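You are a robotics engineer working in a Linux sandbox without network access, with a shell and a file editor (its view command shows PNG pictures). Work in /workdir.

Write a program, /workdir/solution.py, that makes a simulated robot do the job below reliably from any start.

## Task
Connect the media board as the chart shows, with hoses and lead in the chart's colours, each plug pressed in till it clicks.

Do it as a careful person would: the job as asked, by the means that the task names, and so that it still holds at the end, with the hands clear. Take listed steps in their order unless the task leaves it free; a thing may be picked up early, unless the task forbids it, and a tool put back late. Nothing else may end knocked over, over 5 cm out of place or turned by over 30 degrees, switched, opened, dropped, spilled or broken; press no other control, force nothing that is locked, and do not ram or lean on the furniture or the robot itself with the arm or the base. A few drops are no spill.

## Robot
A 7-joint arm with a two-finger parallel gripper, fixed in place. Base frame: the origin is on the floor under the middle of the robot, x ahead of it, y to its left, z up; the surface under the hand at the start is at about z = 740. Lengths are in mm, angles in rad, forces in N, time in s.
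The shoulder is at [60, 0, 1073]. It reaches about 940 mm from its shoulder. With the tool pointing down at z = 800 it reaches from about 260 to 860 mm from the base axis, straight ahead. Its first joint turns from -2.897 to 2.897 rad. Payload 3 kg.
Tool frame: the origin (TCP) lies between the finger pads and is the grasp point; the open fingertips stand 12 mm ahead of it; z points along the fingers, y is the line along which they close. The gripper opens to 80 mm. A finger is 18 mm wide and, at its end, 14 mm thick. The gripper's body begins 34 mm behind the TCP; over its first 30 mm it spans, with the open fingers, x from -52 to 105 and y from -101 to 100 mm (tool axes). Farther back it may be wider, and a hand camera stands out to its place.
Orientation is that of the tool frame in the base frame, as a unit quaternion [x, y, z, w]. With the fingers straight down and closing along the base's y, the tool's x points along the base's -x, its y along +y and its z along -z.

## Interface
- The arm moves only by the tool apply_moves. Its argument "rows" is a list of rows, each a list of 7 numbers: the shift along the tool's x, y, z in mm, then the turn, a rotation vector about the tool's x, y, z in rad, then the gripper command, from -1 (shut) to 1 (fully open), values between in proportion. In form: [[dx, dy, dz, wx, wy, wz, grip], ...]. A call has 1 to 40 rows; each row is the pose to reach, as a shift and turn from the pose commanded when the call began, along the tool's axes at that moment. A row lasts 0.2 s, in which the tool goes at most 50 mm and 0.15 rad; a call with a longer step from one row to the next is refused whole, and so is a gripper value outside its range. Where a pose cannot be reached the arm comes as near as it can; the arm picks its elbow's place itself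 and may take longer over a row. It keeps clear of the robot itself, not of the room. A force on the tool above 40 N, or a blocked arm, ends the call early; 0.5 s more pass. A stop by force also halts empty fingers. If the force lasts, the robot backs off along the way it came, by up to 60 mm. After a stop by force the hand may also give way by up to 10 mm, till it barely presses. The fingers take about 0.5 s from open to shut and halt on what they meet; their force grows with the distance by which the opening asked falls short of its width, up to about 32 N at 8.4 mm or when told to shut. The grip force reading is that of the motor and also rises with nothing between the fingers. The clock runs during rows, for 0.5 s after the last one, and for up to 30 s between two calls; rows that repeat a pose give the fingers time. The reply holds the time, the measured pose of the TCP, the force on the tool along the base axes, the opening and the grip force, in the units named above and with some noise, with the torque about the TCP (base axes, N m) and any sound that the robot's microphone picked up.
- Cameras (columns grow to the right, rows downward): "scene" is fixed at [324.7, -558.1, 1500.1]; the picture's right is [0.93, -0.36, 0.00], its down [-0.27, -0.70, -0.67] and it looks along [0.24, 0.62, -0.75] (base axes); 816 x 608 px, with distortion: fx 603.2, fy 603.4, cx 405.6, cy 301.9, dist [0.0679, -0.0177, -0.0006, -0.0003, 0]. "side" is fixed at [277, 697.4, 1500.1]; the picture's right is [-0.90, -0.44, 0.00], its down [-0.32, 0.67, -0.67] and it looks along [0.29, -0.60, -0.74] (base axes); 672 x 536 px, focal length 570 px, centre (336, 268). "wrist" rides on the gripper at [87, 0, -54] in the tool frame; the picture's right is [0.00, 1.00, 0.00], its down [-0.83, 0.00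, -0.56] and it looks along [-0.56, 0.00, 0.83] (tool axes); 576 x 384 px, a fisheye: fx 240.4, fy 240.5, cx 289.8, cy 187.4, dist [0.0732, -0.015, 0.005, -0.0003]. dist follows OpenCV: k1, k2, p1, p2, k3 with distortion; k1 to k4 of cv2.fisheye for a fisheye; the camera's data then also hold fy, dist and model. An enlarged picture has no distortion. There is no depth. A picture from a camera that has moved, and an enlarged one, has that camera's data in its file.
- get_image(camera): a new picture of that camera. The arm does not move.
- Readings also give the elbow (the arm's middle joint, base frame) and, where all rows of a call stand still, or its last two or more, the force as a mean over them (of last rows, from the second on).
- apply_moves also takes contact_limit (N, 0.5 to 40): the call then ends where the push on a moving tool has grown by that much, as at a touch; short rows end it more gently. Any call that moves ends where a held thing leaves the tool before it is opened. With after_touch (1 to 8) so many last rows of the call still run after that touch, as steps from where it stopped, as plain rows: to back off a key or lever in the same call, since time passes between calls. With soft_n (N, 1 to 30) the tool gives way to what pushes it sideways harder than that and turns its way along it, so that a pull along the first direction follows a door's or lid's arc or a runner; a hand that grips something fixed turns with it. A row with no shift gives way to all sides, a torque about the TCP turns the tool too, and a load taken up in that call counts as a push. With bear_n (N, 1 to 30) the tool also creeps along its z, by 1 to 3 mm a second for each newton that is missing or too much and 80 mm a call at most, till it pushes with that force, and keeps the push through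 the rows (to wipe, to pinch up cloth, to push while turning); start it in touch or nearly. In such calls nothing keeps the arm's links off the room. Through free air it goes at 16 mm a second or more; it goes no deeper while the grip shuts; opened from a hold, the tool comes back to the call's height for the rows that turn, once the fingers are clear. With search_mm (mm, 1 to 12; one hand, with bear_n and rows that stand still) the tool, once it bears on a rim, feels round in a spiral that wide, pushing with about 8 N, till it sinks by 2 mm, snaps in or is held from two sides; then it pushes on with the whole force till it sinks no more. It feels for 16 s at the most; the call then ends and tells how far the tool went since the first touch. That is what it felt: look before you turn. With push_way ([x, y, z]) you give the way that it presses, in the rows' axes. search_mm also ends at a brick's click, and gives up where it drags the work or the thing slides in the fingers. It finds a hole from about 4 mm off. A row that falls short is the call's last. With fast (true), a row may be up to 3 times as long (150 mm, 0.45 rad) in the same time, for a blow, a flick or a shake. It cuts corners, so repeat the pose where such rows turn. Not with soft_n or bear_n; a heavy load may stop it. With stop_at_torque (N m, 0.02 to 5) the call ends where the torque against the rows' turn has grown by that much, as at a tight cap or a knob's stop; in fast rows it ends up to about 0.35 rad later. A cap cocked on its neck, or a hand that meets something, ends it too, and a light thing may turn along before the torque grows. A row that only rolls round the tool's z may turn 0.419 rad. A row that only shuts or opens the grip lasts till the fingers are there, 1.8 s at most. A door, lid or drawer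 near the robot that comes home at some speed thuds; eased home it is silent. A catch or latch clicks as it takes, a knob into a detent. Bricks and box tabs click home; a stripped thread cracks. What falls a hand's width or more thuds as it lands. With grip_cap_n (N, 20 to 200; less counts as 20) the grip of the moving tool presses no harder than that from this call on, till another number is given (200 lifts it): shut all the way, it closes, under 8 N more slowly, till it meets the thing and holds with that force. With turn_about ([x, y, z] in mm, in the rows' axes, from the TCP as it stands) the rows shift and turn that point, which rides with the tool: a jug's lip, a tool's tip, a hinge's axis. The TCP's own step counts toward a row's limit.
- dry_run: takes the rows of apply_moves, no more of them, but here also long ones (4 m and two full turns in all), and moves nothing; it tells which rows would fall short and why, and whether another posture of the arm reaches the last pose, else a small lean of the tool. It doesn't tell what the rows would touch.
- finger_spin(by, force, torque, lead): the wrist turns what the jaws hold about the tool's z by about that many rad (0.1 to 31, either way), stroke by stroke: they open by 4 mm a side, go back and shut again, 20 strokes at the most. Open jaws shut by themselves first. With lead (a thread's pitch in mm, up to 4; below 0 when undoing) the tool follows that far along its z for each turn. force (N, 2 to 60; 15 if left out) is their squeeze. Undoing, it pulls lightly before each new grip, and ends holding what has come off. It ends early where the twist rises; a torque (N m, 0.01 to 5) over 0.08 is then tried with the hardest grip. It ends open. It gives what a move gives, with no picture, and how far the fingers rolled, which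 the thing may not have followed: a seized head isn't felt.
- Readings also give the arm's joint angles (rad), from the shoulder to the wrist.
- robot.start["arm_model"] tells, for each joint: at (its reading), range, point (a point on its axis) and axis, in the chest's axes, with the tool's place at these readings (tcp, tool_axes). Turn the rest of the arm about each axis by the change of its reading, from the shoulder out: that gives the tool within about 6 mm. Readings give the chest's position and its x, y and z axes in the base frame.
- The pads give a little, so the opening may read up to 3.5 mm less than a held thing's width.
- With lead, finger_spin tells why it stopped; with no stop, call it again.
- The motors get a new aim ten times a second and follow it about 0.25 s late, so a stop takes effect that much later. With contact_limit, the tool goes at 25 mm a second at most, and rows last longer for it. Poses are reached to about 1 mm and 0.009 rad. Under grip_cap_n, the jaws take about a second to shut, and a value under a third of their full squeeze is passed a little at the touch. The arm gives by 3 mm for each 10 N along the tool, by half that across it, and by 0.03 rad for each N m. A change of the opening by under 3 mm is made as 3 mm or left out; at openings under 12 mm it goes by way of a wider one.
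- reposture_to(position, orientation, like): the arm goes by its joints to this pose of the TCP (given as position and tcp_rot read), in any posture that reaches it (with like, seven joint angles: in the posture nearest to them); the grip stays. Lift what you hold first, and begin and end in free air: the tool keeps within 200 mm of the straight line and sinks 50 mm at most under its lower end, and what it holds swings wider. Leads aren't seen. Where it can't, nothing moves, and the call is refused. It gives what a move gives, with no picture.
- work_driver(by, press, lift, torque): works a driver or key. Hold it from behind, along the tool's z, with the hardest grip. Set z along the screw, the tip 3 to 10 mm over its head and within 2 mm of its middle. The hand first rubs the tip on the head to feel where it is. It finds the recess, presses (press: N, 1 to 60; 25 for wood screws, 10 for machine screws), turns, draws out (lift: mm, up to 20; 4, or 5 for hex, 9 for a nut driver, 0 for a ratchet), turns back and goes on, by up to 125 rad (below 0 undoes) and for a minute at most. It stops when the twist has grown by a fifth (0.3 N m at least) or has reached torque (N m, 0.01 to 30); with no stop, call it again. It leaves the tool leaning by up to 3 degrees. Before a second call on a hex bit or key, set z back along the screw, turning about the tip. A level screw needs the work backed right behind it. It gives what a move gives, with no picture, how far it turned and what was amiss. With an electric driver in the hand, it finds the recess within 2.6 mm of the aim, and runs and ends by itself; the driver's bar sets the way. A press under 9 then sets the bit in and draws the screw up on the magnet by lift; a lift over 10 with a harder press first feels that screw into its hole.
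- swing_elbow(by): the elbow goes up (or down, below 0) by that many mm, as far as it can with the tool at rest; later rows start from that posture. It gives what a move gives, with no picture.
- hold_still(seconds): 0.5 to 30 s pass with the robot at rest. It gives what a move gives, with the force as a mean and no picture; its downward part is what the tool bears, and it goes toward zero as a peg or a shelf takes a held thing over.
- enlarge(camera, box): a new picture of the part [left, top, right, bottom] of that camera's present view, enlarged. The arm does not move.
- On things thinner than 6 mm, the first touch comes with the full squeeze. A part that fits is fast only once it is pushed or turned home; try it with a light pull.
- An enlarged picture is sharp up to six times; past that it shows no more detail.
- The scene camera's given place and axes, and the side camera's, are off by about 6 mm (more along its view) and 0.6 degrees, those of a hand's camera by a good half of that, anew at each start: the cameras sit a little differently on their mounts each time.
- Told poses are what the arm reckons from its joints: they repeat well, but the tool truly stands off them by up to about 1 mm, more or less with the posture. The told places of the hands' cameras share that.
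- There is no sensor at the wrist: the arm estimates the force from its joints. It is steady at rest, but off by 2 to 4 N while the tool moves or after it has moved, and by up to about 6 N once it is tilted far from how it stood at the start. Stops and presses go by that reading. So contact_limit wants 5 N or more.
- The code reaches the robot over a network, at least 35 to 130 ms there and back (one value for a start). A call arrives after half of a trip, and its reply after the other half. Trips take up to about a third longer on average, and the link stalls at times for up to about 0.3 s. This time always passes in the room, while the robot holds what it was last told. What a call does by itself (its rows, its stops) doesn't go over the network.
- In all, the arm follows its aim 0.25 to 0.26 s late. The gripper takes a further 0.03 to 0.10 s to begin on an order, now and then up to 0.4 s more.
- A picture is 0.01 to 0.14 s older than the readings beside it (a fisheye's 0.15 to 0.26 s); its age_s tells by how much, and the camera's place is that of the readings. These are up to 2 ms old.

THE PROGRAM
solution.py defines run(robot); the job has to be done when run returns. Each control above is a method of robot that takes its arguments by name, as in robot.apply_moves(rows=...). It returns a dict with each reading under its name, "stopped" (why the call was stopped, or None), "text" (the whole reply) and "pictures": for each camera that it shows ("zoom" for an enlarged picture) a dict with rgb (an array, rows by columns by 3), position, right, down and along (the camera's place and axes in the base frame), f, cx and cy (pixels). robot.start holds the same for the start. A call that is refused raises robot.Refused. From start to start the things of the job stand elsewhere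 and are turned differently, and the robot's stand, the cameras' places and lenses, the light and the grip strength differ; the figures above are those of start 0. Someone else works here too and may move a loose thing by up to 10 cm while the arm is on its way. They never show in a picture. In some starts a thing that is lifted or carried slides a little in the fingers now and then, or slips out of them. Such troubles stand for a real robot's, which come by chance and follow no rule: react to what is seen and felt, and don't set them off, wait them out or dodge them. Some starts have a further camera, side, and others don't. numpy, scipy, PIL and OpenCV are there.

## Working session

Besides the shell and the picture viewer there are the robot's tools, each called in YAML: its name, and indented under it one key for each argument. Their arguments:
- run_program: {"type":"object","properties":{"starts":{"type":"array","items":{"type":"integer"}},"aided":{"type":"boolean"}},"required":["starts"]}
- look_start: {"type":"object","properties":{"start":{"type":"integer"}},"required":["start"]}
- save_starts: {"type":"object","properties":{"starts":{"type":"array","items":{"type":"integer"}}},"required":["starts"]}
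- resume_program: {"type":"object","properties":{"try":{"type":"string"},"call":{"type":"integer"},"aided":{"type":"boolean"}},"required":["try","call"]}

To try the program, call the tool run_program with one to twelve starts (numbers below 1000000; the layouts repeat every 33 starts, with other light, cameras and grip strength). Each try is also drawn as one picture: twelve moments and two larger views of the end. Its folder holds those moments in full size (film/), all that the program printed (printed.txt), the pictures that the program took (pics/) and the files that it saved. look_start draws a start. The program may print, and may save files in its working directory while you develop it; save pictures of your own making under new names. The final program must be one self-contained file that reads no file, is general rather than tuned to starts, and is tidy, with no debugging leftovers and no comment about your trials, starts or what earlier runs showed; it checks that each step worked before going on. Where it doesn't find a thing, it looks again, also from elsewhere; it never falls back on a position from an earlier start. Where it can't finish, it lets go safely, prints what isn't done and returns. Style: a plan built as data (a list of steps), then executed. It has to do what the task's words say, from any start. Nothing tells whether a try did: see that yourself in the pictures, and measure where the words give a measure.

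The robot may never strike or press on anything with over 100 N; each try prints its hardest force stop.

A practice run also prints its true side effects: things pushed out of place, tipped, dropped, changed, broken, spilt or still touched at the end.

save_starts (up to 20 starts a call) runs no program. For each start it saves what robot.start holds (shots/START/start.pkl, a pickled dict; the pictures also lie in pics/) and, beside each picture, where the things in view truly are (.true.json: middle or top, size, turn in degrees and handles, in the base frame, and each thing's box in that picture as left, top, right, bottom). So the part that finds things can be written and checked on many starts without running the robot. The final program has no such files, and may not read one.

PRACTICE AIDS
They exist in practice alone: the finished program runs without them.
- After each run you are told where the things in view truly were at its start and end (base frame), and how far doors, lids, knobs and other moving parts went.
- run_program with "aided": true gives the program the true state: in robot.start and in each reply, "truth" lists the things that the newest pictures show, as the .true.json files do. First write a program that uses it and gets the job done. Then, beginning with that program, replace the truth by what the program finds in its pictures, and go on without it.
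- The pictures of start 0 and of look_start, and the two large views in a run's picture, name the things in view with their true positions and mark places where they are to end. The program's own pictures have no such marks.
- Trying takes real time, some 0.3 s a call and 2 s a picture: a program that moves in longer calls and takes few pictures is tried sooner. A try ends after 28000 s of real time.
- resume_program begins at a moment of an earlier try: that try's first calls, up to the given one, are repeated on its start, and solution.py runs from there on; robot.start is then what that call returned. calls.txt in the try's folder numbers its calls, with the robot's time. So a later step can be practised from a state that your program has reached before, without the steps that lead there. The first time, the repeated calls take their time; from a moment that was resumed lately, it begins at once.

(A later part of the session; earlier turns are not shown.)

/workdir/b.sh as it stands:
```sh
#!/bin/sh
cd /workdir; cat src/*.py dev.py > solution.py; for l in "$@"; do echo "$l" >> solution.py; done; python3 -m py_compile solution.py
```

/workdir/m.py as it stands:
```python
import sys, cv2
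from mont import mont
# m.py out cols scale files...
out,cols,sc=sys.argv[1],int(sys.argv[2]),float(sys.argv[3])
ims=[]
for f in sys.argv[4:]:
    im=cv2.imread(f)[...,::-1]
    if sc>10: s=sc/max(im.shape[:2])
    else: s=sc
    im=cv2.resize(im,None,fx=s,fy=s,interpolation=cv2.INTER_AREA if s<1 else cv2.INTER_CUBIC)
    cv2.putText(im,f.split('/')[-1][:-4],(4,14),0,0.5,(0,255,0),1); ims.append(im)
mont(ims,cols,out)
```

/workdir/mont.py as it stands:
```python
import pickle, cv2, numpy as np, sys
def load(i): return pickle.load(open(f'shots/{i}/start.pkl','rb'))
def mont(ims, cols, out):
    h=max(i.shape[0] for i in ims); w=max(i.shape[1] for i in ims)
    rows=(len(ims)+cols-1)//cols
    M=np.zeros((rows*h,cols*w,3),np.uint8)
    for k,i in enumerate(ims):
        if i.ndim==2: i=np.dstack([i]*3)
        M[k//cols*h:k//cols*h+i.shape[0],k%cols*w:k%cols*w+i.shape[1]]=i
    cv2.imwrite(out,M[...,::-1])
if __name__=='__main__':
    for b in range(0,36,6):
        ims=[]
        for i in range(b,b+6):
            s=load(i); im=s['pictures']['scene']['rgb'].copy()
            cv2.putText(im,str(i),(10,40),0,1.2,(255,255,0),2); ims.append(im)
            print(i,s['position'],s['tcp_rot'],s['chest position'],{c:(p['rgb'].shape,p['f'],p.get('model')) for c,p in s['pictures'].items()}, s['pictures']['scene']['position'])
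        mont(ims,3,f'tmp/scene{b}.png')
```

```bash
cd /workdir && cat src/40_board.py src/50_plugs.py; ./b.sh MAXTR=4
```

```text
# ---------------------------------------------------------------- finding the board

def socket_points():
    return np.array([(x, y, SOCKET_TOP) for x, y in SOCKETS.values()])


def spot_board(view):
    """The board's rough frame, from its orange block and blue plate, and how well these fit (0..1)."""
    plan = grid(np.arange(200, 1100, 4), np.arange(-800, 800, 4), [BENCH_HEIGHT + BLOCK_TOP - 8])[:, :, 0]
    orange, blue = likeness(view.rgb, 'orange'), likeness(view.rgb, 'blue')
    mask = ((view.sample(plan, orange) > 0.5) & view.shows(plan)).astype(np.uint8)
    _, _, stats, middles = cv2.connectedComponentsWithStats(cv2.morphologyEx(mask, cv2.MORPH_OPEN, np.ones((4, 4))))
    across = np.linspace(-68, 68, 7)
    patches = [(orange, grid(across, np.linspace(-245, -164, 5), [BLOCK_TOP])),
               (blue, grid(across * 1.1, [-140, -120, -100, 100, 120, 140], [PLATE_TOP])),
               (1 - np.maximum(orange, blue), grid(across, np.linspace(164, 245, 5), [BLOCK_TOP])),
               (1 - np.maximum(orange, blue), grid([-90], np.linspace(-250, 250, 15), [0]))]

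    def fits(guesses):
        spins = Rotation.from_euler('z', guesses[:, 2], degrees=True).as_matrix()
        origins = np.column_stack([guesses[:, :2], np.full(len(guesses), BENCH_HEIGHT)])
        total = 1.0
        for image, patch in patches:
            points = patch.reshape(-1, 3) @ spins.transpose(0, 2, 1) + origins[:, None]
            total = total * (view.sample(points, image) * view.shows(points)).mean(1)
        return total

    best, frame = 0.0, None
    for area, (column, row) in zip(stats[1:, 4], middles[1:]):
        if not 250 < area < 2000:
            continue
        block = plan[int(row), int(column)]
        guesses = np.array([[*(block + 205 * toward(yaw + 90))[:2], yaw] for yaw in range(-180, 180, 3)])
        for step in (8, 3):
            steps = np.arange(-3, 4) * step
            guesses = guesses[fits(guesses).argmax()] + grid(steps, steps, steps / 5).reshape(-1, 3)
        scores = fits(guesses)
        if scores.max() > best:
            x, y, yaw = guesses[scores >= 0.98 * scores.max()].mean(0)
            best, frame = scores.max(), Pose(np.array([x, y, BENCH_HEIGHT]), turn(UP, yaw))
    return best, frame


def ring_centres(view, frame):
    """Points at the height of the sockets' mouths where the view shows a bore inside a rim."""
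    cell = 0.33
    plan = frame.outer(grid(np.arange(-105, 105, cell), np.arange(-230, 230, cell), [SOCKET_TOP])[:, :, 0])
    grey = cv2.GaussianBlur(view.sample(plan).mean(2), (0, 0), 0.8)
    slope = cv2.Sobel(grey, cv2.CV_32F, 0, 1) + 1j * cv2.Sobel(grey, cv2.CV_32F, 1, 0)
    edges = slope ** 2 / (np.abs(slope) ** 2 + 0.1 ** 2)
    span = np.arange(-31, 32) * cell
    offset = span[:, None] + 1j * span[None] + 1e-9

    def circle(radius):
        weight = np.exp(-0.5 * ((np.abs(offset) - radius) / 0.35) ** 2)
        kernel = weight / weight.sum() * (offset / np.abs(offset)) ** 2
        return (cv2.filter2D(edges.real.astype(np.float32), -1, kernel.real)
                + cv2.filter2D(edges.imag.astype(np.float32), -1, kernel.imag))

    score = (circle(8.7) + np.maximum(circle(4.3), circle(3.3))) * view.shows(plan, 20)
    return plan[(score > 0.7) & (score >= cv2.dilate(score, np.ones((41, 41))))]


def name_rings(rings, frame):
    """Matches ring centres to the pattern of the sockets: a list of (socket number, centre)."""
    best = []
    seen = frame.inner(rings)
    for yaw in sorted(np.arange(-6, 6.1, 0.75), key=abs):
        offsets = seen[None] - (socket_points() @ turn(UP, yaw).T)[:, None]
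        for shift in offsets[norm(offsets) < 35]:
            pairs = np.argwhere(norm(offsets - shift) < 3.0)
            if len(pairs) > max(len(best), 3):
                best = pairs
    return [(socket, rings[ring]) for socket, ring in best]


def adjust_board(sightings, frame):
    """Fits the wrist camera's mount and the board's frame to (view, socket number, pixel) sightings."""
    def unpack(x):
        return Pose(x[:3], Rotation.from_rotvec(x[3:6], degrees=True).as_matrix()), frame @ Pose(x[6:9], turn(UP, x[9]))

    def misfits(x):
        mount, board = unpack(x)
        sockets = board.outer(socket_points())
        for view, _, _ in sightings:
            view.pose = view.told @ mount
        pixels = [view.project(sockets[socket]) - pixel for view, socket, pixel in sightings]
        return np.concatenate([*pixels, x[:3] / 6, x[3:6] / 0.7, np.full(4, x[8] / 0.7)])

    fit = least_squares(misfits, np.zeros(10), loss='soft_l1')
    return *unpack(fit.x), np.median(np.abs(fit.fun[:2 * len(sightings)]))


# ---------------------------------------------------------------- finding plugs and hoses

# A plug along its axis, from the middle of its body: collar end, body, tip end.
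COLLAR_END, BODY_HALF, TIP_END = -22.0, 12.0, 25.3
BODY_RADIUS = 7.55
HOSE_LENGTH = 256.0
HOSE_RADII, LEAD_RADII = (3.9, 4.5, 3.0), (2.9, 4.0, 2.2)


@dataclass
class Plug:
    """The middle of a plug's body, its axis toward the tip, and how well it fits the pictures (0..1)."""
    at: np.ndarray
    axis: np.ndarray
    fit: float = 1.0

    @property
    def tip(self):
        return self.at + TIP_END * self.axis

    @property
    def collar(self):
        return self.at + COLLAR_END * self.axis


def directions(count):
    """Unit vectors spread evenly over the sphere."""
    z = 1 - (2 * np.arange(count) + 1) / count
    angle = np.arange(count) * np.pi * (3 - np.sqrt(5))
    return np.column_stack([np.sqrt(1 - z * z) * np.cos(angle), np.sqrt(1 - z * z) * np.sin(angle), z])


def contrast(one, other, half):
    """The difference of two samples' colours, from 0 to 1; it is 0.5 where they are half apart."""
    apart = norm(one[..., :3] - other[..., :3])
    return apart / (apart + half)


def climb(merit, plug, slacks, last_slack):
    """The plug of the highest merit(at, axis, slack) near this one, by a random search that narrows down."""
    random = np.random.default_rng(0)
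    mean, cover = np.concatenate([plug.at, 18 * plug.axis]), (1.25 * slacks[0]) ** 2 * np.eye(6)
    for slack in slacks:
        tries = random.multivariate_normal(mean, cover, 160)
        tries[:, 3:] = 18 * unit(tries[:, 3:])
        best = tries[np.argsort(-merit(tries[:, :3], tries[:, 3:] / 18, slack))[:16]]
        cover = 0.3 * cover + 0.7 * (best - mean).T @ (best - mean) / len(best)
        mean = best.mean(0)
    at, axis = mean[None, :3], unit(mean[None, 3:])
    return Plug(at[0], axis[0], float(merit(at, axis, last_slack)[0]))


class Sight:
    """What some views tell about the plugs and hoses of one colour."""
    BODY, TIP, COLLAR, HOSE = range(4)

    def __init__(self, views, colour):
        self.views = views
        lead = colour == 'black'
        self.radii = tip, collar, hose = LEAD_RADII if lead else HOSE_RADII
        colours = (colour, 'steel', colour, colour) if lead else (colour, 'brass', 'steel', colour)
        self.layers = []
        for view in views:
            rgb = cv2.GaussianBlur(view.balanced(), (0, 0), 0.6)
            looks = {name: likeness(rgb, name) for name in set(colours)}
            self.layers.append(np.dstack([np.sqrt(rgb + 0.02), *(looks[name] for name in colours)]).astype(np.float32))
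        # Points of the outline: part, place along and across the axis, radius of the rim they lie on, outward normal.
        half = ([(self.BODY, along, BODY_RADIUS, 0, 0, 1) for along in (-9, -3, 3, 9)]
                + [(self.BODY, end * BODY_HALF, 6, 4.8, end, 0) for end in (-1, 1)]
                + [(self.TIP, along, tip, 0, 0, 1) for along in (17, 21.5)]
                + [(self.TIP, TIP_END, 0.8, tip - 1.6, 1, 0)]
                + [(self.COLLAR, -19.5, collar, 0, 0, 1)]
                + [(self.HOSE, along, hose, 0, 0, 1) for along in (-27, -33)])
        outline = np.array(half, float)
        self.outline = np.vstack([outline, outline * [1, 1, -1, 1, 1, -1]])

    def score(self, at, axis, slack, near=None):
        """How well plugs with these middles and axes fit the views, with outlines allowed to be slack mm off."""
        part, along, across, rim, out_along, out_across = self.outline.T
        part = part.astype(int)
        share = (part[:, None] == np.arange(4)) / np.maximum(np.bincount(part, minlength=4), 1)
        total, weights = np.full(len(at), 0.1), 0.2
        for view, layers in zip(self.views, self.layers):
            seen = view.shows(at if near is None else near, 12)
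            if not seen.any():
                continue
            ray = unit(at - view.pose.at)[:, None]
            away = np.sum(axis[:, None] * ray, -1)
            side = unit(np.cross(axis[:, None], ray))
            ahead = np.cross(ray, side)
            edge = (at[:, None] + along[:, None] * axis[:, None] + across[:, None] * side
                    + (out_along * rim * np.abs(away))[..., None] * ahead)
            out = out_along[:, None] * ahead + out_across[:, None] * side
            sharp = contrast(view.sample(edge - slack * out, layers), view.sample(edge + slack * out, layers), 0.12)
            core = view.sample(edge - 2 * out, layers)[:, np.arange(len(part)), 3 + part]
            beyond = (np.abs(along) - BODY_HALF) * np.sqrt(1.0001 - away ** 2) - 6 * away * np.sign(along)
            hidden = np.maximum(ramp(beyond, 1, -1) * (part != self.BODY), ~view.shows(edge))
            sharp, core = sharp + hidden * (0.35 - sharp), core + hidden * (0.55 - core)
            fit = np.prod(((0.1 + sharp @ share) * (0.15 + 0.85 * core @ share)) ** [0.45, 0.25, 0.15, 0.15], axis=1)
            total, weights = total + seen * np.sqrt(fit), weights + seen
        return (total / weights) ** 2

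    def refine(self, plug, penalty):
        """The best fitting plug near this one; penalty(at, axis) is taken off the fit."""
        def merit(at, axis, slack):
            return self.score(at, axis, slack, plug.at) - penalty(at, axis)
        return climb(merit, plug, np.geomspace(2.0, 0.5, 12), 1.2)

    def held(self, expected):
        """The plug between the fingers; the one view and the plugs are in the tool frame."""
        view, layers = self.views[0], self.layers[0]
        tip, collar, _ = self.radii
        # Edges clear of the fingers: part, place along, across and toward the camera, outward normal, weight.
        half = np.array([(self.TIP, along, tip, 0, 0, 1, 1) for along in (14, 16, 18, 20, 22)]
                        + [(self.BODY, along, BODY_RADIUS, 0.5, 0, 1, 0.7) for along in (6, 8, 10)]
                        + [(self.COLLAR, along, collar, 0, 0, 1, 0.7) for along in (-15, -17, -19)]
                        + [(self.TIP, TIP_END, 1, 1, 1, 0, 3), (self.BODY, BODY_HALF, 5.5, 4, 1, 0, 1.5),
                           (self.BODY, BODY_HALF, 1.5, 6, 1, 0, 1.5), (self.BODY, -BODY_HALF, 2, 6.7, -1, 0, 3)])
        part, along, across, near, out_along, out_across, weight = np.vstack([half, half * [1, 1, -1, 1, 1, -1, 1]]).T

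        def merit(at, axis, slack):
            front = unit(np.cross([0, 1, 0], axis))
            axes = np.stack([axis, np.cross(axis, front), front], 1)
            edge = at[:, None] + np.column_stack([along, across, near]) @ axes
            out = np.column_stack([out_along, out_across, 0 * near]) @ axes
            sharp = sum(contrast(view.sample(edge - reach * out, layers), view.sample(edge + reach * out, layers), 0.15)
                        for reach in (slack, slack / 2)) / 2
            core = view.sample(edge - 1.5 * out, layers)[:, np.arange(len(part)), 3 + part.astype(int)]
            return ((sharp * (0.6 + 0.4 * core)) @ weight / weight.sum()
                    - 0.05 * np.maximum(0, np.abs(at[:, 1]) - 1) - 0.5 * np.maximum(0, np.abs(axis[:, 1]) - 0.03)
                    - 0.001 * norm(at - expected.at) - 0.03 * norm(axis - expected.axis))

        shifts = grid(np.arange(-9, 10), [0], np.arange(-9, 10), np.arange(-42, 43, 6)).reshape(-1, 4)
        at = expected.at + shifts[:, :3]
        axis = Rotation.from_euler('y', shifts[:, 3], degrees=True).apply(expected.axis)
        best = merit(at, axis, 1.2).argmax()
        return max((climb(merit, start, np.geomspace(1.0, 0.16, 16), 0.3) for start in (expected, Plug(at[best], axis[best]))),
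                   key=lambda plug: plug.fit)

    def volume(self, points):
        """For a 3D array of points: how much each looks like each part, and like the inside of a body."""
        flat = points.reshape(len(points), -1, 3)
        parts, solid, count = 0.0, 1.0, 1e-3
        for view, layers in zip(self.views, self.layers):
            seen = view.shows(flat)
            if seen.any():
                size = max(1, int(6 * view.lens['f'] / np.median(view.pose.inner(flat[seen])[:, 2])))
                body = cv2.blur(layers[..., 3], (size, size))
                thick = cv2.erode(body, cv2.getStructuringElement(cv2.MORPH_ELLIPSE, (size, size)))
                values = view.sample(flat, np.dstack([layers[..., 3:], thick]))
                parts, count = parts + values[..., :4] * seen[..., None], count + seen
                solid = solid * np.where(seen, 0.1 + 0.9 * values[..., 4], 1.0)
        if np.isscalar(count):
            raise Trouble('the place is in none of the pictures')
        return (parts / count[..., None]).reshape(-1, 4), (solid ** (1 / np.maximum(count, 1)) * (count > 0.5)).ravel()

    def plugs(self, frame, low, high, penalty, most=8):
        """The plugs with their middles in a box of the frame, best first."""
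        cell, border = 3.0, 33.0
        points = grid(*(np.arange(a - border, b + border + cell, cell) for a, b in zip(low, high)))
        parts, solid = self.volume(frame.outer(points))
        strides = np.array([points.shape[1] * points.shape[2], points.shape[2], 1])
        points = points.reshape(-1, 3)
        seeds = np.flatnonzero((solid > 0.6) & np.all((points >= low) & (points <= high), axis=1))
        if not len(seeds):
            return []
        axes = directions(300)
        rough = np.ones((len(seeds), len(axes)), np.float32)
        for part, along in ((self.BODY, -8), (self.BODY, 8), (self.TIP, 20), (self.COLLAR, -18), (self.HOSE, -29)):
            rough *= 0.1 + parts[:, part][seeds[:, None] + np.rint(axes * along / cell).astype(int) @ strides]
        picked = np.flatnonzero(rough > 0.25)
        if not len(picked):
            return []
        seed, way = np.unravel_index(picked[np.argsort(-rough.ravel()[picked])[:20000]], rough.shape)
        at, axis = frame.outer(points[seeds[seed]]), axes[way] @ frame.axes.T
        scores = self.score(at, axis, 2.5) - penalty(at, axis)
        found = []
        while len(found) < most and scores.max() > 0.3:
            best = scores.argmax()
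            found.append(self.refine(Plug(at[best], axis[best]), penalty))
            scores[(norm(at - at[best]) < 14) & (axis @ axis[best] > 0)] = 0
        found.sort(key=lambda plug: -plug.fit)
        return [plug for n, plug in enumerate(found) if all(norm(plug.at - other.at) > 12 for other in found[:n])]
```

run_program:
  starts: [0,13]

```text
start 0: the program ran to its end; ended at 499 s after 372 calls; force stops 0; side effects: mb yellow4 b is still touched; mb black6 cord is still touched; picture: runs/021_start0/film.png
truly, at the start (base frame, mm): blue hose middle [487.0, -148.0, 744.0]; blue hose plug middle [492.0, 1.0, 747.0], turned 177.0 degrees; blue hose plug middle [482.0, -298.0, 747.0], turned 176.0 degrees; blue hose middle [633.0, 284.0, 744.0]; blue hose plug middle [637.0, 433.0, 747.0], turned 177.0 degrees; blue hose plug middle [629.0, 134.0, 747.0], turned 177.0 degrees; red hose middle [484.0, 300.0, 744.0]; red hose plug middle [497.0, 449.0, 747.0], turned 177.0 degrees; red hose plug middle [472.0, 151.0, 747.0], turned 176.0 degrees; red hose middle [576.0, -144.0, 744.0]; red hose plug middle [581.0, 6.0, 747.0], turned -180.0 degrees; red hose plug middle [571.0, -293.0, 747.0], turned 179.0 degrees; yellow hose middle [547.0, 308.0, 744.0]; yellow hose plug middle [567.0, 456.0, 747.0], turned 173.0 degrees; yellow hose plug middle [527.0, 160.0, 747.0], turned 172.0 degrees; yellow hose middle [534.0, -55.0, 744.0]
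truly, at the end (base frame, mm): blue hose middle [797.0, 207.0, 879.0]; blue hose plug middle [798.0, 138.0, 803.0], turned 53.0 degrees; blue hose plug middle [797.0, 268.0, 803.0], turned -147.0 degrees; blue hose middle [633.0, 284.0, 744.0]; blue hose plug middle [637.0, 433.0, 747.0], turned 174.0 degrees; blue hose plug middle [629.0, 134.0, 747.0], turned 173.0 degrees; red hose middle [752.0, 188.0, 865.0]; red hose plug middle [745.0, 112.0, 803.0], turned 66.0 degrees; red hose plug middle [757.0, 269.0, 803.0], turned -142.0 degrees; red hose middle [576.0, -144.0, 744.0]; red hose plug middle [581.0, 6.0, 747.0], turned -180.0 degrees; red hose plug middle [571.0, -293.0, 747.0], turned 179.0 degrees; yellow hose middle [712.0, 201.0, 887.0]; yellow hose plug middle [692.0, 138.0, 803.0], turned 44.0 degrees; yellow hose plug middle [687.0, 269.0, 829.0], turned -132.0 degrees; yellow hose middle [534.0, -55.0, 744.0]
supply gas: the plug did not click.
supply gas: the plug did not click.
supply gas: the plug did not click.
supply gas: the plug did not click.

start 13: the program ran to its end; ended at 289 s after 214 calls; force stops 0; side effects: none; picture: runs/021_start13/film.png
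truly, at the start (base frame, mm): blue hose middle [539.0, -95.0, 744.0]; blue hose plug middle [541.0, 54.0, 747.0], turned 179.0 degrees; blue hose plug middle [538.0, -245.0, 747.0], turned 178.0 degrees; blue hose middle [653.0, 276.0, 744.0]; blue hose plug middle [634.0, 424.0, 747.0], turned -174.0 degrees; blue hose plug middle [671.0, 127.0, 747.0], turned -175.0 degrees; red hose middle [538.0, 296.0, 744.0]; red hose plug middle [530.0, 446.0, 747.0], turned -175.0 degrees; red hose plug middle [546.0, 147.0, 747.0], turned -176.0 degrees; red hose middle [639.0, -100.0, 744.0]; red hose plug middle [631.0, 49.0, 747.0], turned -175.0 degrees; red hose plug middle [647.0, -249.0, 747.0], turned -176.0 degrees; yellow hose middle [602.0, 290.0, 744.0]; yellow hose plug middle [597.0, 439.0, 747.0], turned -178.0 degrees; yellow hose plug middle [606.0, 141.0, 747.0], turned -178.0 degrees; yellow hose middle [592.0, -155.0, 744.0]
truly, at the end (base frame, mm): blue hose middle [539.0, -95.0, 744.0]; blue hose plug middle [541.0, 54.0, 747.0], turned 179.0 degrees; blue hose plug middle [538.0, -245.0, 747.0], turned 178.0 degrees; blue hose middle [850.0, 207.0, 879.0]; blue hose plug middle [848.0, 138.0, 803.0], turned 55.0 degrees; blue hose plug middle [848.0, 268.0, 803.0], turned -143.0 degrees; red hose middle [801.0, 192.0, 875.0]; red hose plug middle [795.0, 112.0, 803.0], turned 66.0 degrees; red hose plug middle [807.0, 268.0, 803.0], turned -142.0 degrees; red hose middle [639.0, -100.0, 744.0]; red hose plug middle [631.0, 49.0, 747.0], turned -175.0 degrees; red hose plug middle [647.0, -249.0, 747.0], turned -176.0 degrees; yellow hose middle [601.0, 290.0, 744.0]; yellow hose plug middle [597.0, 439.0, 747.0], turned 173.0 degrees; yellow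 hose plug middle [606.0, 140.0, 747.0], turned 176.0 degrees; yellow hose middle [592.0, -155.0, 744.0]
switch sig: its plug is no longer where it was seen.
switch sig: its plug is no longer where it was seen.
switch sig: its plug lies where it cannot be taken.
switch sig: its plug lies where it cannot be taken.
```

```bash
cd /workdir && cut -c1-220 runs/021_start0/log.txt | grep -v "press 7\|press 18"; ls runs/021_start0
```

```text
 22.2 board [745.   90.9 740. ] [ 1.8 -0.8  5.2]
 28.0  plugs blue [7, 8] 0.68 [-108.1  340.9    6.9] 88 0
 28.0 costs [30, 33, 35, 36, 37, 40]
 32.8  plugs blue [9, 10] 0.70 [-252.8  -91.2    7.2] 88 2 | 0.67 [-115.5   45.     7.2] -92 1 | 0.35 [-23.4 -79.3  21.1] 147 -12 | 0.30 [-36.5  77.8  19.8] -154 6
 32.8 costs [9, 11, 12, 15, 15, 15]
 37.8  plugs blue [9, 10, 11] 0.73 [-252.7  -91.2    7. ] 88 2
 37.8 near 0.7 9 -92 42.999999999957
 41.6  down err [-0.4 -0.2 -0.3] [ 1.5  1.4 -1.6] [] [ 0.1  0.6 -0.3  2.3  1.2  1.   0.3]
 63.4  held v12 fit 0.70 tip along -0.1 n 0.1 y 0.6 pitch 0.5 gap 13.9 [-0.3  0.9  0.5  1.7  0.7  0.3 -1.6]
 63.4 seat 53 [-0. -0.] [6.3 3.5] inf
 69.7  press 22 [ -0.3   0.4 -13.2] [-4.6 -0.8 13.2] 13.9 ['heard: snap']
 74.0 DONE filter in wall 121 call 48
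 79.3  plugs blue [13, 14] 0.58 [-97.4 139.3  23. ] 169 -62 | 0.38 [-31.5  74.3  37.6] -144 2 | 0.38 [-79.7 153.2  39. ] 52 0 | 0.32 [-86.2  74.9  40.1] -54 -2
 79.3 costs [17, 17, 17, 18, 18, 18]
 82.3  plugs blue [13, 14, 15] 0.62 [-97.4 139.3  23. ] 169 -62
 82.3 near 0.61 17 -1 39.99999999995999
 86.1  down err [ 0.5  0.2 -0. ] [1.3 1.1 0.4] [] [ 0.3  0.7  0.1  2.1 -0.2  0.2  0.6]
 90.1  held v16 fit 0.68 tip along 0.3 n 0.1 y 0.1 pitch -1.8 gap 13.9 [ 0.8  0.9 -0.5  1.6 -0.5  0.2  1.3]
 90.1 seat -15 [ 0. -0.] [7.  3.8] inf
 96.5  press 22 [  1.   -0.3 -13.4] [-4.3 -2.9 14.6] 13.9 ['heard: snap']
100.0 DONE supply cold wall 170 call 71
105.0  plugs red [17, 18] 0.71 [-248.4  357.8    6.8] 84 -2
105.0 costs [10, 12, 13, 16, 16, 16]
113.4  plugs red [17, 18, 19] 0.75 [-248.5  357.5    7. ] 85 -1
113.4 near 0.7 10 265 42.999999999957
117.2  down err [-0.2 -0.3  0.4] [ 1.2  0.1 -2. ] [] [-0.1  1.1  0.7  2.  -1.2 -0.2 -3.3]
136.9  held v20 fit 0.64 tip along -0.6 n 0.8 y -0.3 pitch 1.1 gap 13.9 [-0.5  0.8  0.6  1.8  0.7  0.4 -1.9]
136.9 seat 67 [0. 0.] [6.8 9.9] 42.0
143.2  press 22 [  0.1  -0.4 -13.6] [-3.9  0.8 15.9] 13.9 ['heard: snap']
146.8 DONE switch out wall 244 call 97
151.7 unwind [-0.   0.   0.6  2.3 -0.   0.8  0.2]
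153.5 unwound [-0.   0.   0.6  2.3 -0.   0.8  0.2]
153.5  plugs red [21, 22] 0.71 [-161.8  148.7   20.1] 141 -48 | 0.36 [-155.9  157.3    6.1] -172 6
153.5 costs [21, 21, 21, 21, 21, 22]
156.3  plugs red [21, 22, 23] 0.74 [-161.6  148.9   19.9] 141 -48
156.3 near 0.7 21 -16 39.99999999995999
160.1  down err [ 0.6  0.  -0.6] [ 0.3  0.  -0.8] [] [-0.   0.6  0.4  2.2  0.2  0.1  0.4]
164.2  held v24 fit 0.62 tip along -0.6 n -0.1 y 0.3 pitch -2.3 gap 13.9 [ 0.9  0.9 -0.6  1.8 -0.4 -0.   1.1]
164.2 seat -5 [ 0. -0.] [ 6.1 22. ] 38.0
170.5  press 22 [  0.8  -0.1 -13.3] [-1.2 -2.4 16.2] 13.9 ['heard: snap']
174.5 DONE supply warm wall 295 call 121
179.3  plugs black [25, 26] 
179.3 costs []
183.9  plugs black [27, 28] 0.73 [-108.2  -78.4    7.2] 97 0 | 0.51 [-122.7  -80.6   23.2] -20 -45 | 0.45 [-96.6 -97.8   8.9] 70 0 | 0.43 [-111.3  -94.4    9.6] -93 -15
183.9 costs []
186.8 unwind [ 0.4 -0.1 -0.6  2.4 -0.   0.8  0.2]
188.6 unwound [-0.2 -0.  -0.1  2.4  0.   0.8  0.2]
190.7  plugs black [29, 30] 0.70 [ -72.4 -372.     6.9] -84 0 | 0.38 [ -85.7 -219.6    5.9] 85 -4
190.7 costs [5, 7, 8, 11, 11, 11]
196.1  plugs black [29, 30, 31] 0.74 [ -72.4 -372.2    6.9] -82 -1
196.1 near 0.72 5 96 42.999999999957
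199.8  down err [ 0.3 -0.2  1. ] [-0.5 -1.7 -0.2] [] [-0.1  0.8 -0.2  1.8 -1.3  0.6 -0.8]
215.4  held v32 fit 0.62 tip along -0.5 n 1.0 y 0.3 pitch 1.8 gap 13.9 [-0.2  0.9  0.8  1.9  1.  -0.1 -1.7]
215.4 seat 48 [-0. -0.] [ 6.5 22. ] -1.0
223.8 DONE supply alarm wall 383 call 153
228.2  plugs black [33, 34] 0.73 [-161.9  309.1   11.6] -179 -19
228.2 costs [55, 57, 58, 58, 58, 58]
231.9  plugs black [33, 34, 35] 0.72 [-162.5  309.    11.8] -179 -20
231.9 near 0.63 55 -10 39.99999999995999
235.5  down err [-0.5  0.7  0.4] [ 1.6  0.2 -1.2] [] [0.6 1.2 0.1 0.9 0.  1.6 0.8]
241.2  held v36 fit 0.64 tip along -0.8 n 1.3 y 0.0 pitch -0.3 gap 14.6 [ 0.6  0.7 -0.4  2.  -0.3 -0.3  0.6]
241.2 seat 5 [-0. -0.] [ 6.4 19.4] 7.0
247.5  press 22 [  0.6   0.3 -13.4] [-5.5 -0.5 14.9] 14.6 ['heard: snap']
251.4 DONE switch sig wall 433 call 176
256.0  plugs yellow [37, 38] 0.71 [-179.5  365.2    6.4] 79 -1
256.0 costs [10, 12, 13, 15, 15, 16]
264.4  plugs yellow [37, 38, 39] 0.75 [-179.6  364.9    6.6] 79 -1
264.4 near 0.72 10 260 42.999999999957
268.3  down err [-0.3 -0.  -0.1] [ 0.7  1.7 -2. ] [] [-0.2  1.3  0.8  1.8 -1.2 -0.1 -3.4]
287.3  held v40 fit 0.65 tip along -0.6 n 0.5 y -0.3 pitch 0.5 gap 13.9 [-0.2  0.6  0.4  2.   1.7  0.2 -2.3]
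287.3 seat 45 [0. 0.] [ 6.5 22. ] 32.0
293.6  press 22 [  0.    0.1 -13.6] [-0.5  2.2 15.5] 13.9 ['heard: snap']
297.5 DONE valve in wall 502 call 202
302.1  plugs yellow [41, 42] 0.68 [-171.3  212.4   21. ] 125 -49
302.1 costs [17, 17, 17, 17, 17, 18]
305.7  plugs yellow [41, 42, 43] 0.72 [-170.2  212.8   20. ] 125 -49
305.7 near 0.71 17 -32 39.99999999995999
309.4  down err [ 0.4 -0.3  0.4] [-0.2  1.8 -0.7] [] [0.3 0.6 0.2 2.2 0.1 0.  0.9]
313.5  held v44 fit 0.56 tip along -0.9 n -1.9 y 0.8 pitch 15.4 gap 13.9 [ 1.1  0.8 -0.7  2.1 -0.5 -0.2  1.2]
313.5 seat 0 [-0.  0.] [ 5.3 22. ] 3.0
321.7  held v45 fit 0.54 tip along 1.2 n 1.9 y -0.4 pitch -15.4 gap 13.9 [ 0.5  0.6 -0.1  1.9 -0.4  0.2  0.8]
321.7 seat 0 [0. 0.] [ 6.3 22. ] 32.0
328.6  press 22 [  0.7  -0.4 -10.9] [-3.3 -3.2 22.9] 13.9 []
329.8  press 25 [  0.7  -0.4 -11.3] [-4.3 -4.6 29.7] 13.9 []
330.9  press 28 [  1.   -0.1 -11.6] [-4.5 -5.  33.8] 13.9 []
334.5  held v46 fit 0.57 tip along -0.4 n -2.3 y -0.1 pitch -9.3 gap 13.9 [ 1.1  0.8 -0.7  2.1 -0.5 -0.2  1.2]
334.5 seat 0 [ 0. -0.] [ 5.3 22. ] 35.0
341.1  press 22 [-0.3 -0.  -7.4] [-6.9 -4.4 32.2] 13.9 []
344.2 TROUBLE supply gas the plug did not click 13.9
356.6  plugs yellow [47, 48] 0.67 [-171.6  212.4   20.8] 124 -52
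356.6 costs [18, 19, 19, 19, 20, 20]
360.5  plugs yellow [47, 48, 49] 0.70 [-169.9  212.1   20.3] 128 -51
360.5 near 0.69 18 -46 39.99999999995999
364.3  down err [0.3 0.4 0.2] [ 0.6 -0.6 -0.3] [] [ 0.4  0.6  0.2  2.1 -0.3  0.4  1.5]
368.7  held v50 fit 0.55 tip along -1.8 n -9.0 y 0.5 pitch -21.9 gap 14.6 [ 1.   0.8 -0.7  1.9 -1.3 -0.1  1.9]
368.7 seat 0 [-2. -0.] [4.6 5.1] 33.0
375.5  held v51 fit 0.54 tip along -0.2 n 0.9 y 0.1 pitch 1.2 gap 14.6 [ 1.5  1.4 -1.1  2.1 -0.2 -0.5  1.5]
375.5 seat 0 [0. 0.] [4.1 3.3] 34.0
381.6  held v52 fit 0.54 tip along -0.3 n 1.2 y -0.0 pitch 1.7 gap 14.6 [ 1.5  1.4 -1.2  2.1 -0.2 -0.6  1.5]
381.6 seat 0 [ 0. -0.] [4.1 6.8] 35.0
387.7 TROUBLE supply gas the plug did not click 14.6
401.2  plugs yellow [53, 54] 0.67 [-169.4  212.6   21.6] 125 -53 | 0.32 [-163.8  219.4   11.5] -161 25
401.2 costs [20, 21, 21, 22, 23, 23]
405.4  plugs yellow [53, 54, 55] 0.71 [-168.8  212.7   21. ] 128 -52
405.4 near 0.71 20 -59 39.99999999995999
409.1  down err [ 0.1 -0.1  0.2] [-0.1  0.3 -0.2] [] [ 0.5  0.7 -0.   1.9 -0.1  0.6  1.6]
413.9  held v56 fit 0.55 tip along -0.8 n -1.4 y 0.3 pitch 16.4 gap 13.9 [ 1.   0.8 -0.8  2.  -1.  -0.2  1.7]
413.9 seat 0 [ 0. -0.] [ 5.7 22. ] 2.0
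420.4  held v57 fit 0.52 tip along -0.1 n -1.3 y -0.3 pitch -25.7 gap 13.9 [ 0.3  0.6  0.   1.9 -0.7  0.3  1. ]
420.4 seat 0 [0. 0.] [ 5.4 22. ] 35.0
428.8  held v58 fit 0.57 tip along -0.4 n 3.6 y 0.4 pitch 17.1 gap 13.9 [ 1.3  1.1 -1.   2.1 -0.5 -0.4  1.5]
428.8 seat 0 [-0. -0.] [ 6.9 22. ] 20.0
435.6  press 22 [ 2.8  0.1 -6. ] [-1.5 -4.  29.2] 13.9 []
436.8  press 25 [ 3.4  0.1 -6.6] [-1.5 -5.2 33.4] 13.9 []
440.2 TROUBLE supply gas the plug did not click 13.9
453.8  plugs yellow [59, 60] 0.68 [-168.4  212.1   21.3] 130 -51
453.8 costs [26, 27, 31, 38, 40, 41]
457.0  plugs yellow [59, 60, 61] 0.71 [-169.1  212.6   22. ] 127 -53
457.0 near 0.7 26 -7 39.99999999995999
460.7  down err [-0.1  0.1 -0.2] [ 0.4  1.7 -0.9] [] [-0.3  1.   1.   2.1  1.  -0.5 -0.8]
464.7  held v62 fit 0.57 tip along -0.4 n -0.6 y 0.8 pitch 14.4 gap 14.6 [ 1.   0.8 -0.5  2.   0.7 -0.2 -0. ]
464.7 seat 0 [0. 0.] [ 6.5 22. ] 6.0
471.2  press 22 [ 5.2  0.1 -7.8] [ 9.8 -0.2 23.4] 14.3 []
472.4  press 25 [  5.4   0.  -10.1] [10.6  0.6 23.8] 13.9 []
473.6  press 28 [  5.4   0.  -10.2] [ 9.  -0.1 29.2] 13.9 []
477.1  held v63 fit 0.43 tip along -4.4 n 2.4 y 0.3 pitch -0.9 gap 13.9 [ 1.1  0.8 -0.6  1.9  0.7  0.2  0.1]
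477.1 seat 0 [-0.  0.] [ 3.6 22. ] 10.0
483.5  press 22 [ 3.8 -0.4 -6.3] [ 3.2 -3.1 28. ] 13.9 []
484.8  press 25 [ 4.5 -0.5 -7.5] [ 2.6 -1.9 32.2] 13.9 []
488.2  held v64 fit 0.41 tip along -2.1 n -8.6 y -1.1 pitch -28.4 gap 13.9 [ 1.1  0.8 -0.6  1.9  0.7  0.2  0. ]
488.2 seat 0 [-0.  0.] [ 2.9 10.9] 33.0
495.2  press 22 [ 2.4  0.1 -4.5] [ 0.2 -2.7 34.6] 13.9 []
498.6 TROUBLE supply gas the plug did not click 13.9
not click

During handling of the above exception, another exception occurred:

Traceback (most recent call last):
  File "solution.py", line 1223, in run
    _pk.dump(robot.start,open('start.pkl','wb')); _run(robot)
                                                  ~~~~^^^^^^^
  File "solution.py", line 1123, in run
    job.carry_out(step)
    ~~~~~~~~~~~~~^^^^^^
  File "solution.py", line 1111, in carry_out
    self.note('TROUBLE', step.socket, trouble, self.arm.gap)
    ~~~~~~~~~^^^^^^^^^^^^^^^^^^^^^^^^^^^^^^^^^^^^^^^^^^^^^^^
  File "solution.py", line 1181, in _note
    if _TR[0]>=MAXTR: raise RuntimeError('enough')
                      ^^^^^^^^^^^^^^^^^^^^^^^^^^^^
RuntimeError: enough

board.pkl
calls.txt
crops.png
film
film.png
log.txt
pics
printed.txt
s01.png
s02.png
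s03.png
s04.png
s05.png
s06.png
s07.png
solution.py
start.pkl
state01.pkl
state02.pkl
state03.pkl
state04.pkl
state05.pkl
state06.pkl
state07.pkl
t01.png
t02.png
t03.png
t04.png
v000.pkl
v001.pkl
v002.pkl
v003.pkl
v004.pkl
v005.pkl
v006.pkl
v007.pkl
v008.pkl
v009.pkl
v010.pkl
v011.pkl
v012.pkl
v013.pkl
v014.pkl
v015.pkl
v016.pkl
v017.pkl
v018.pkl
v019.pkl
v020.pkl
v021.pkl
v022.pkl
v023.pkl
v024.pkl
v025.pkl
v026.pkl
v027.pkl
v028.pkl
v029.pkl
v030.pkl
v031.pkl
v032.pkl
v033.pkl
v034.pkl
v035.pkl
v036.pkl
v037.pkl
v038.pkl
v039.pkl
v040.pkl
v041.pkl
v042.pkl
v043.pkl
v044.pkl
v045.pkl
v046.pkl
v047.pkl
v048.pkl
v049.pkl
v050.pkl
v051.pkl
v052.pkl
v053.pkl
v054.pkl
v055.pkl
v056.pkl
v057.pkl
v058.pkl
v059.pkl
v060.pkl
v061.pkl
v062.pkl
v063.pkl
v064.pkl
```

```bash
cd /workdir && cut -c1-220 runs/021_start13/log.txt | grep -v "press 7\|press 18" | tail -42; python3 m.py tmp/a.png 3 1800 runs/021_start0/s0[4-7].png runs/021_start0/t01.png runs/021_start13/s05.png
```

```text
242.6 near 0.37 91 4 64.99999999993499
242.6 TROUBLE switch sig its plug is no longer where it was seen 26.0
249.2  plugs black [35, 36] 0.43 [-93.7 213.2   6.8] 74 -3
249.2 costs []
252.9  plugs black [37, 38] 0.57 [-41.6 180.5  48.5] -171 -17 | 0.55 [-49.7 187.6  66.8] -179 -76 | 0.55 [-61.4 187.1  62. ] -97 -62 | 0.52 [-67.2 193.7  83. ] 168 -59
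252.9 costs []
256.6  plugs black [37, 38, 39] 0.49 [-38.2 179.5  46.1] -172 -16
256.6 near 0.38 90 4 64.99999999993499
256.6 TROUBLE switch sig its plug is no longer where it was seen 25.7
263.3  plugs black [40, 41] 0.42 [-85.6 219.1   8. ] -116 -10
263.3 costs []
267.0  plugs black [42, 43] 0.57 [-42.7 182.   49.7] -166 -24 | 0.55 [-57.5 186.5  61. ] -107 -60 | 0.54 [-48.6 187.7  69.2] 163 -61 | 0.53 [-59.7 191.5  77.4] 163 -59
267.0 costs []
271.6  plugs black [44, 45] 0.68 [-95.4 158.2   7.4] -95 3 | 0.57 [-34.3  32.3  48.5] 60 -3 | 0.54 [-72.2  -1.6  82.9] -63 0 | 0.49 [-65.3  36.2  74.1] 76 1
271.6 costs []
271.6 TROUBLE switch sig its plug lies where it cannot be taken 79.8
279.0  plugs black [46, 47] 0.43 [-93.1 214.    6.6] 74 -2
279.0 costs []
282.7  plugs black [48, 49] 0.56 [-43.2 181.7  50.1] -167 -21 | 0.54 [-45.2 185.6  67.5] 166 -59 | 0.52 [-58.3 190.5  75.8] 163 -56 | 0.49 [-73.3 192.2  72.8] -175 -10
282.7 costs []
287.4  plugs black [50, 51] 0.66 [-96.8 157.3   9.1] -91 -2 | 0.53 [-36.3  36.2  49.6] 52 -9 | 0.53 [-74.3  -2.1  84.1] -65 0 | 0.49 [-55.   40.8  64.7] 78 5
287.4 costs []
287.4 TROUBLE switch sig its plug lies where it cannot be taken 79.8
 be taken

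During handling of the above exception, another exception occurred:

Traceback (most recent call last):
  File "solution.py", line 1223, in run
    _pk.dump(robot.start,open('start.pkl','wb')); _run(robot)
                                                  ~~~~^^^^^^^
  File "solution.py", line 1123, in run
    job.carry_out(step)
    ~~~~~~~~~~~~~^^^^^^
  File "solution.py", line 1111, in carry_out
    self.note('TROUBLE', step.socket, trouble, self.arm.gap)
    ~~~~~~~~~^^^^^^^^^^^^^^^^^^^^^^^^^^^^^^^^^^^^^^^^^^^^^^^
  File "solution.py", line 1181, in _note
    if _TR[0]>=MAXTR: raise RuntimeError('enough')
                      ^^^^^^^^^^^^^^^^^^^^^^^^^^^^
RuntimeError: enough
```

View /workdir/tmp/a.png

```text
read_image /workdir/tmp/a.png failed: ret.returncode=1, ret.stderr=b'convert: the picture is 5400x2872 pixels; each side may be at most 4096\n'
```

```bash
cd /workdir && cat m.py lib.py; python3 m.py tmp/a.png 3 620 runs/021_start0/s0[4-7].png runs/021_start0/t01.png runs/021_start13/s05.png
```

```text
import sys, cv2
from mont import mont
# m.py out cols scale files...
out,cols,sc=sys.argv[1],int(sys.argv[2]),float(sys.argv[3])
ims=[]
for f in sys.argv[4:]:
    im=cv2.imread(f)[...,::-1]
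    if sc>10: s=sc/max(im.shape[:2])
    else: s=sc
    im=cv2.resize(im,None,fx=s,fy=s,interpolation=cv2.INTER_AREA if s<1 else cv2.INTER_CUBIC)
    cv2.putText(im,f.split('/')[-1][:-4],(4,14),0,0.5,(0,255,0),1); ims.append(im)
mont(ims,cols,out)
import glob,pickle,time,sys,json
exec(compile(''.join(open(f).read() for f in sorted(glob.glob('/workdir/src/*.py'))),'all','exec'))
from mont import mont,load
np.set_printoptions(suppress=True,precision=2,linewidth=160)
def u8(a): return np.ascontiguousarray((np.clip(a,0,1)*255).astype(np.uint8))
def lv(run,n):
    d=pickle.load(open(f'/workdir/runs/{run}/v{n:03d}.pkl','rb')); v=View(d['lens']); v.pose=Pose(d['at'],d['axes']); v.d=d; v.n=n; return v
def lb(run):
    a,R,s=pickle.load(open(f'/workdir/runs/{run}/board.pkl','rb')); return Pose(a,R)
def crop(v,p,r=42,size=220,lead=False,txt=''):
    ray=unit(p.at-v.pose.at); a=unit(np.cross(v.pose.axes[:,1],ray)); b=np.cross(ray,a); g=np.linspace(-r,r,size)
    im=u8(v.sample(p.at+g[None,:,None]*a+g[:,None,None]*b))
    s=unit(np.cross(p.axis,ray)); m=np.cross(p.axis,s); t,c,h=LEAD_RADII if lead else HOSE_RADII
    def px(X):
        d=X-v.pose.at; d=d/(d@ray)[:,None]*norm(p.at-v.pose.at); return ((np.c_[d@a,d@b]+r)/(2*r)*(size-1)*16).astype(np.int32)
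    for t0,t1,R in [(-36,COLLAR_END,h),(COLLAR_END,-BODY_HALF,c),(-BODY_HALF,BODY_HALF,BODY_RADIUS),(BODY_HALF,TIP_END,t)]:
        for sg in (-1,1): cv2.polylines(im,[px(np.array([p.at+k*p.axis+sg*R*s for k in (t0,t1)]))],False,(0,255,0),1,cv2.LINE_AA,4)
    an=np.linspace(0,6.283,20)[:,None]
    for k,R in [(-BODY_HALF,BODY_RADIUS),(BODY_HALF,BODY_RADIUS),(TIP_END,t-1.6)]: cv2.polylines(im,[px(p.at+k*p.axis+R*(np.cos(an)*s+np.sin(an)*m))],False,(0,255,0),1,cv2.LINE_AA,4)
    cv2.putText(im,txt or '%.2f v%d'%(p.fit,getattr(v,'n',-1)),(2,12),0,.45,(255,0,255),1); return im
```

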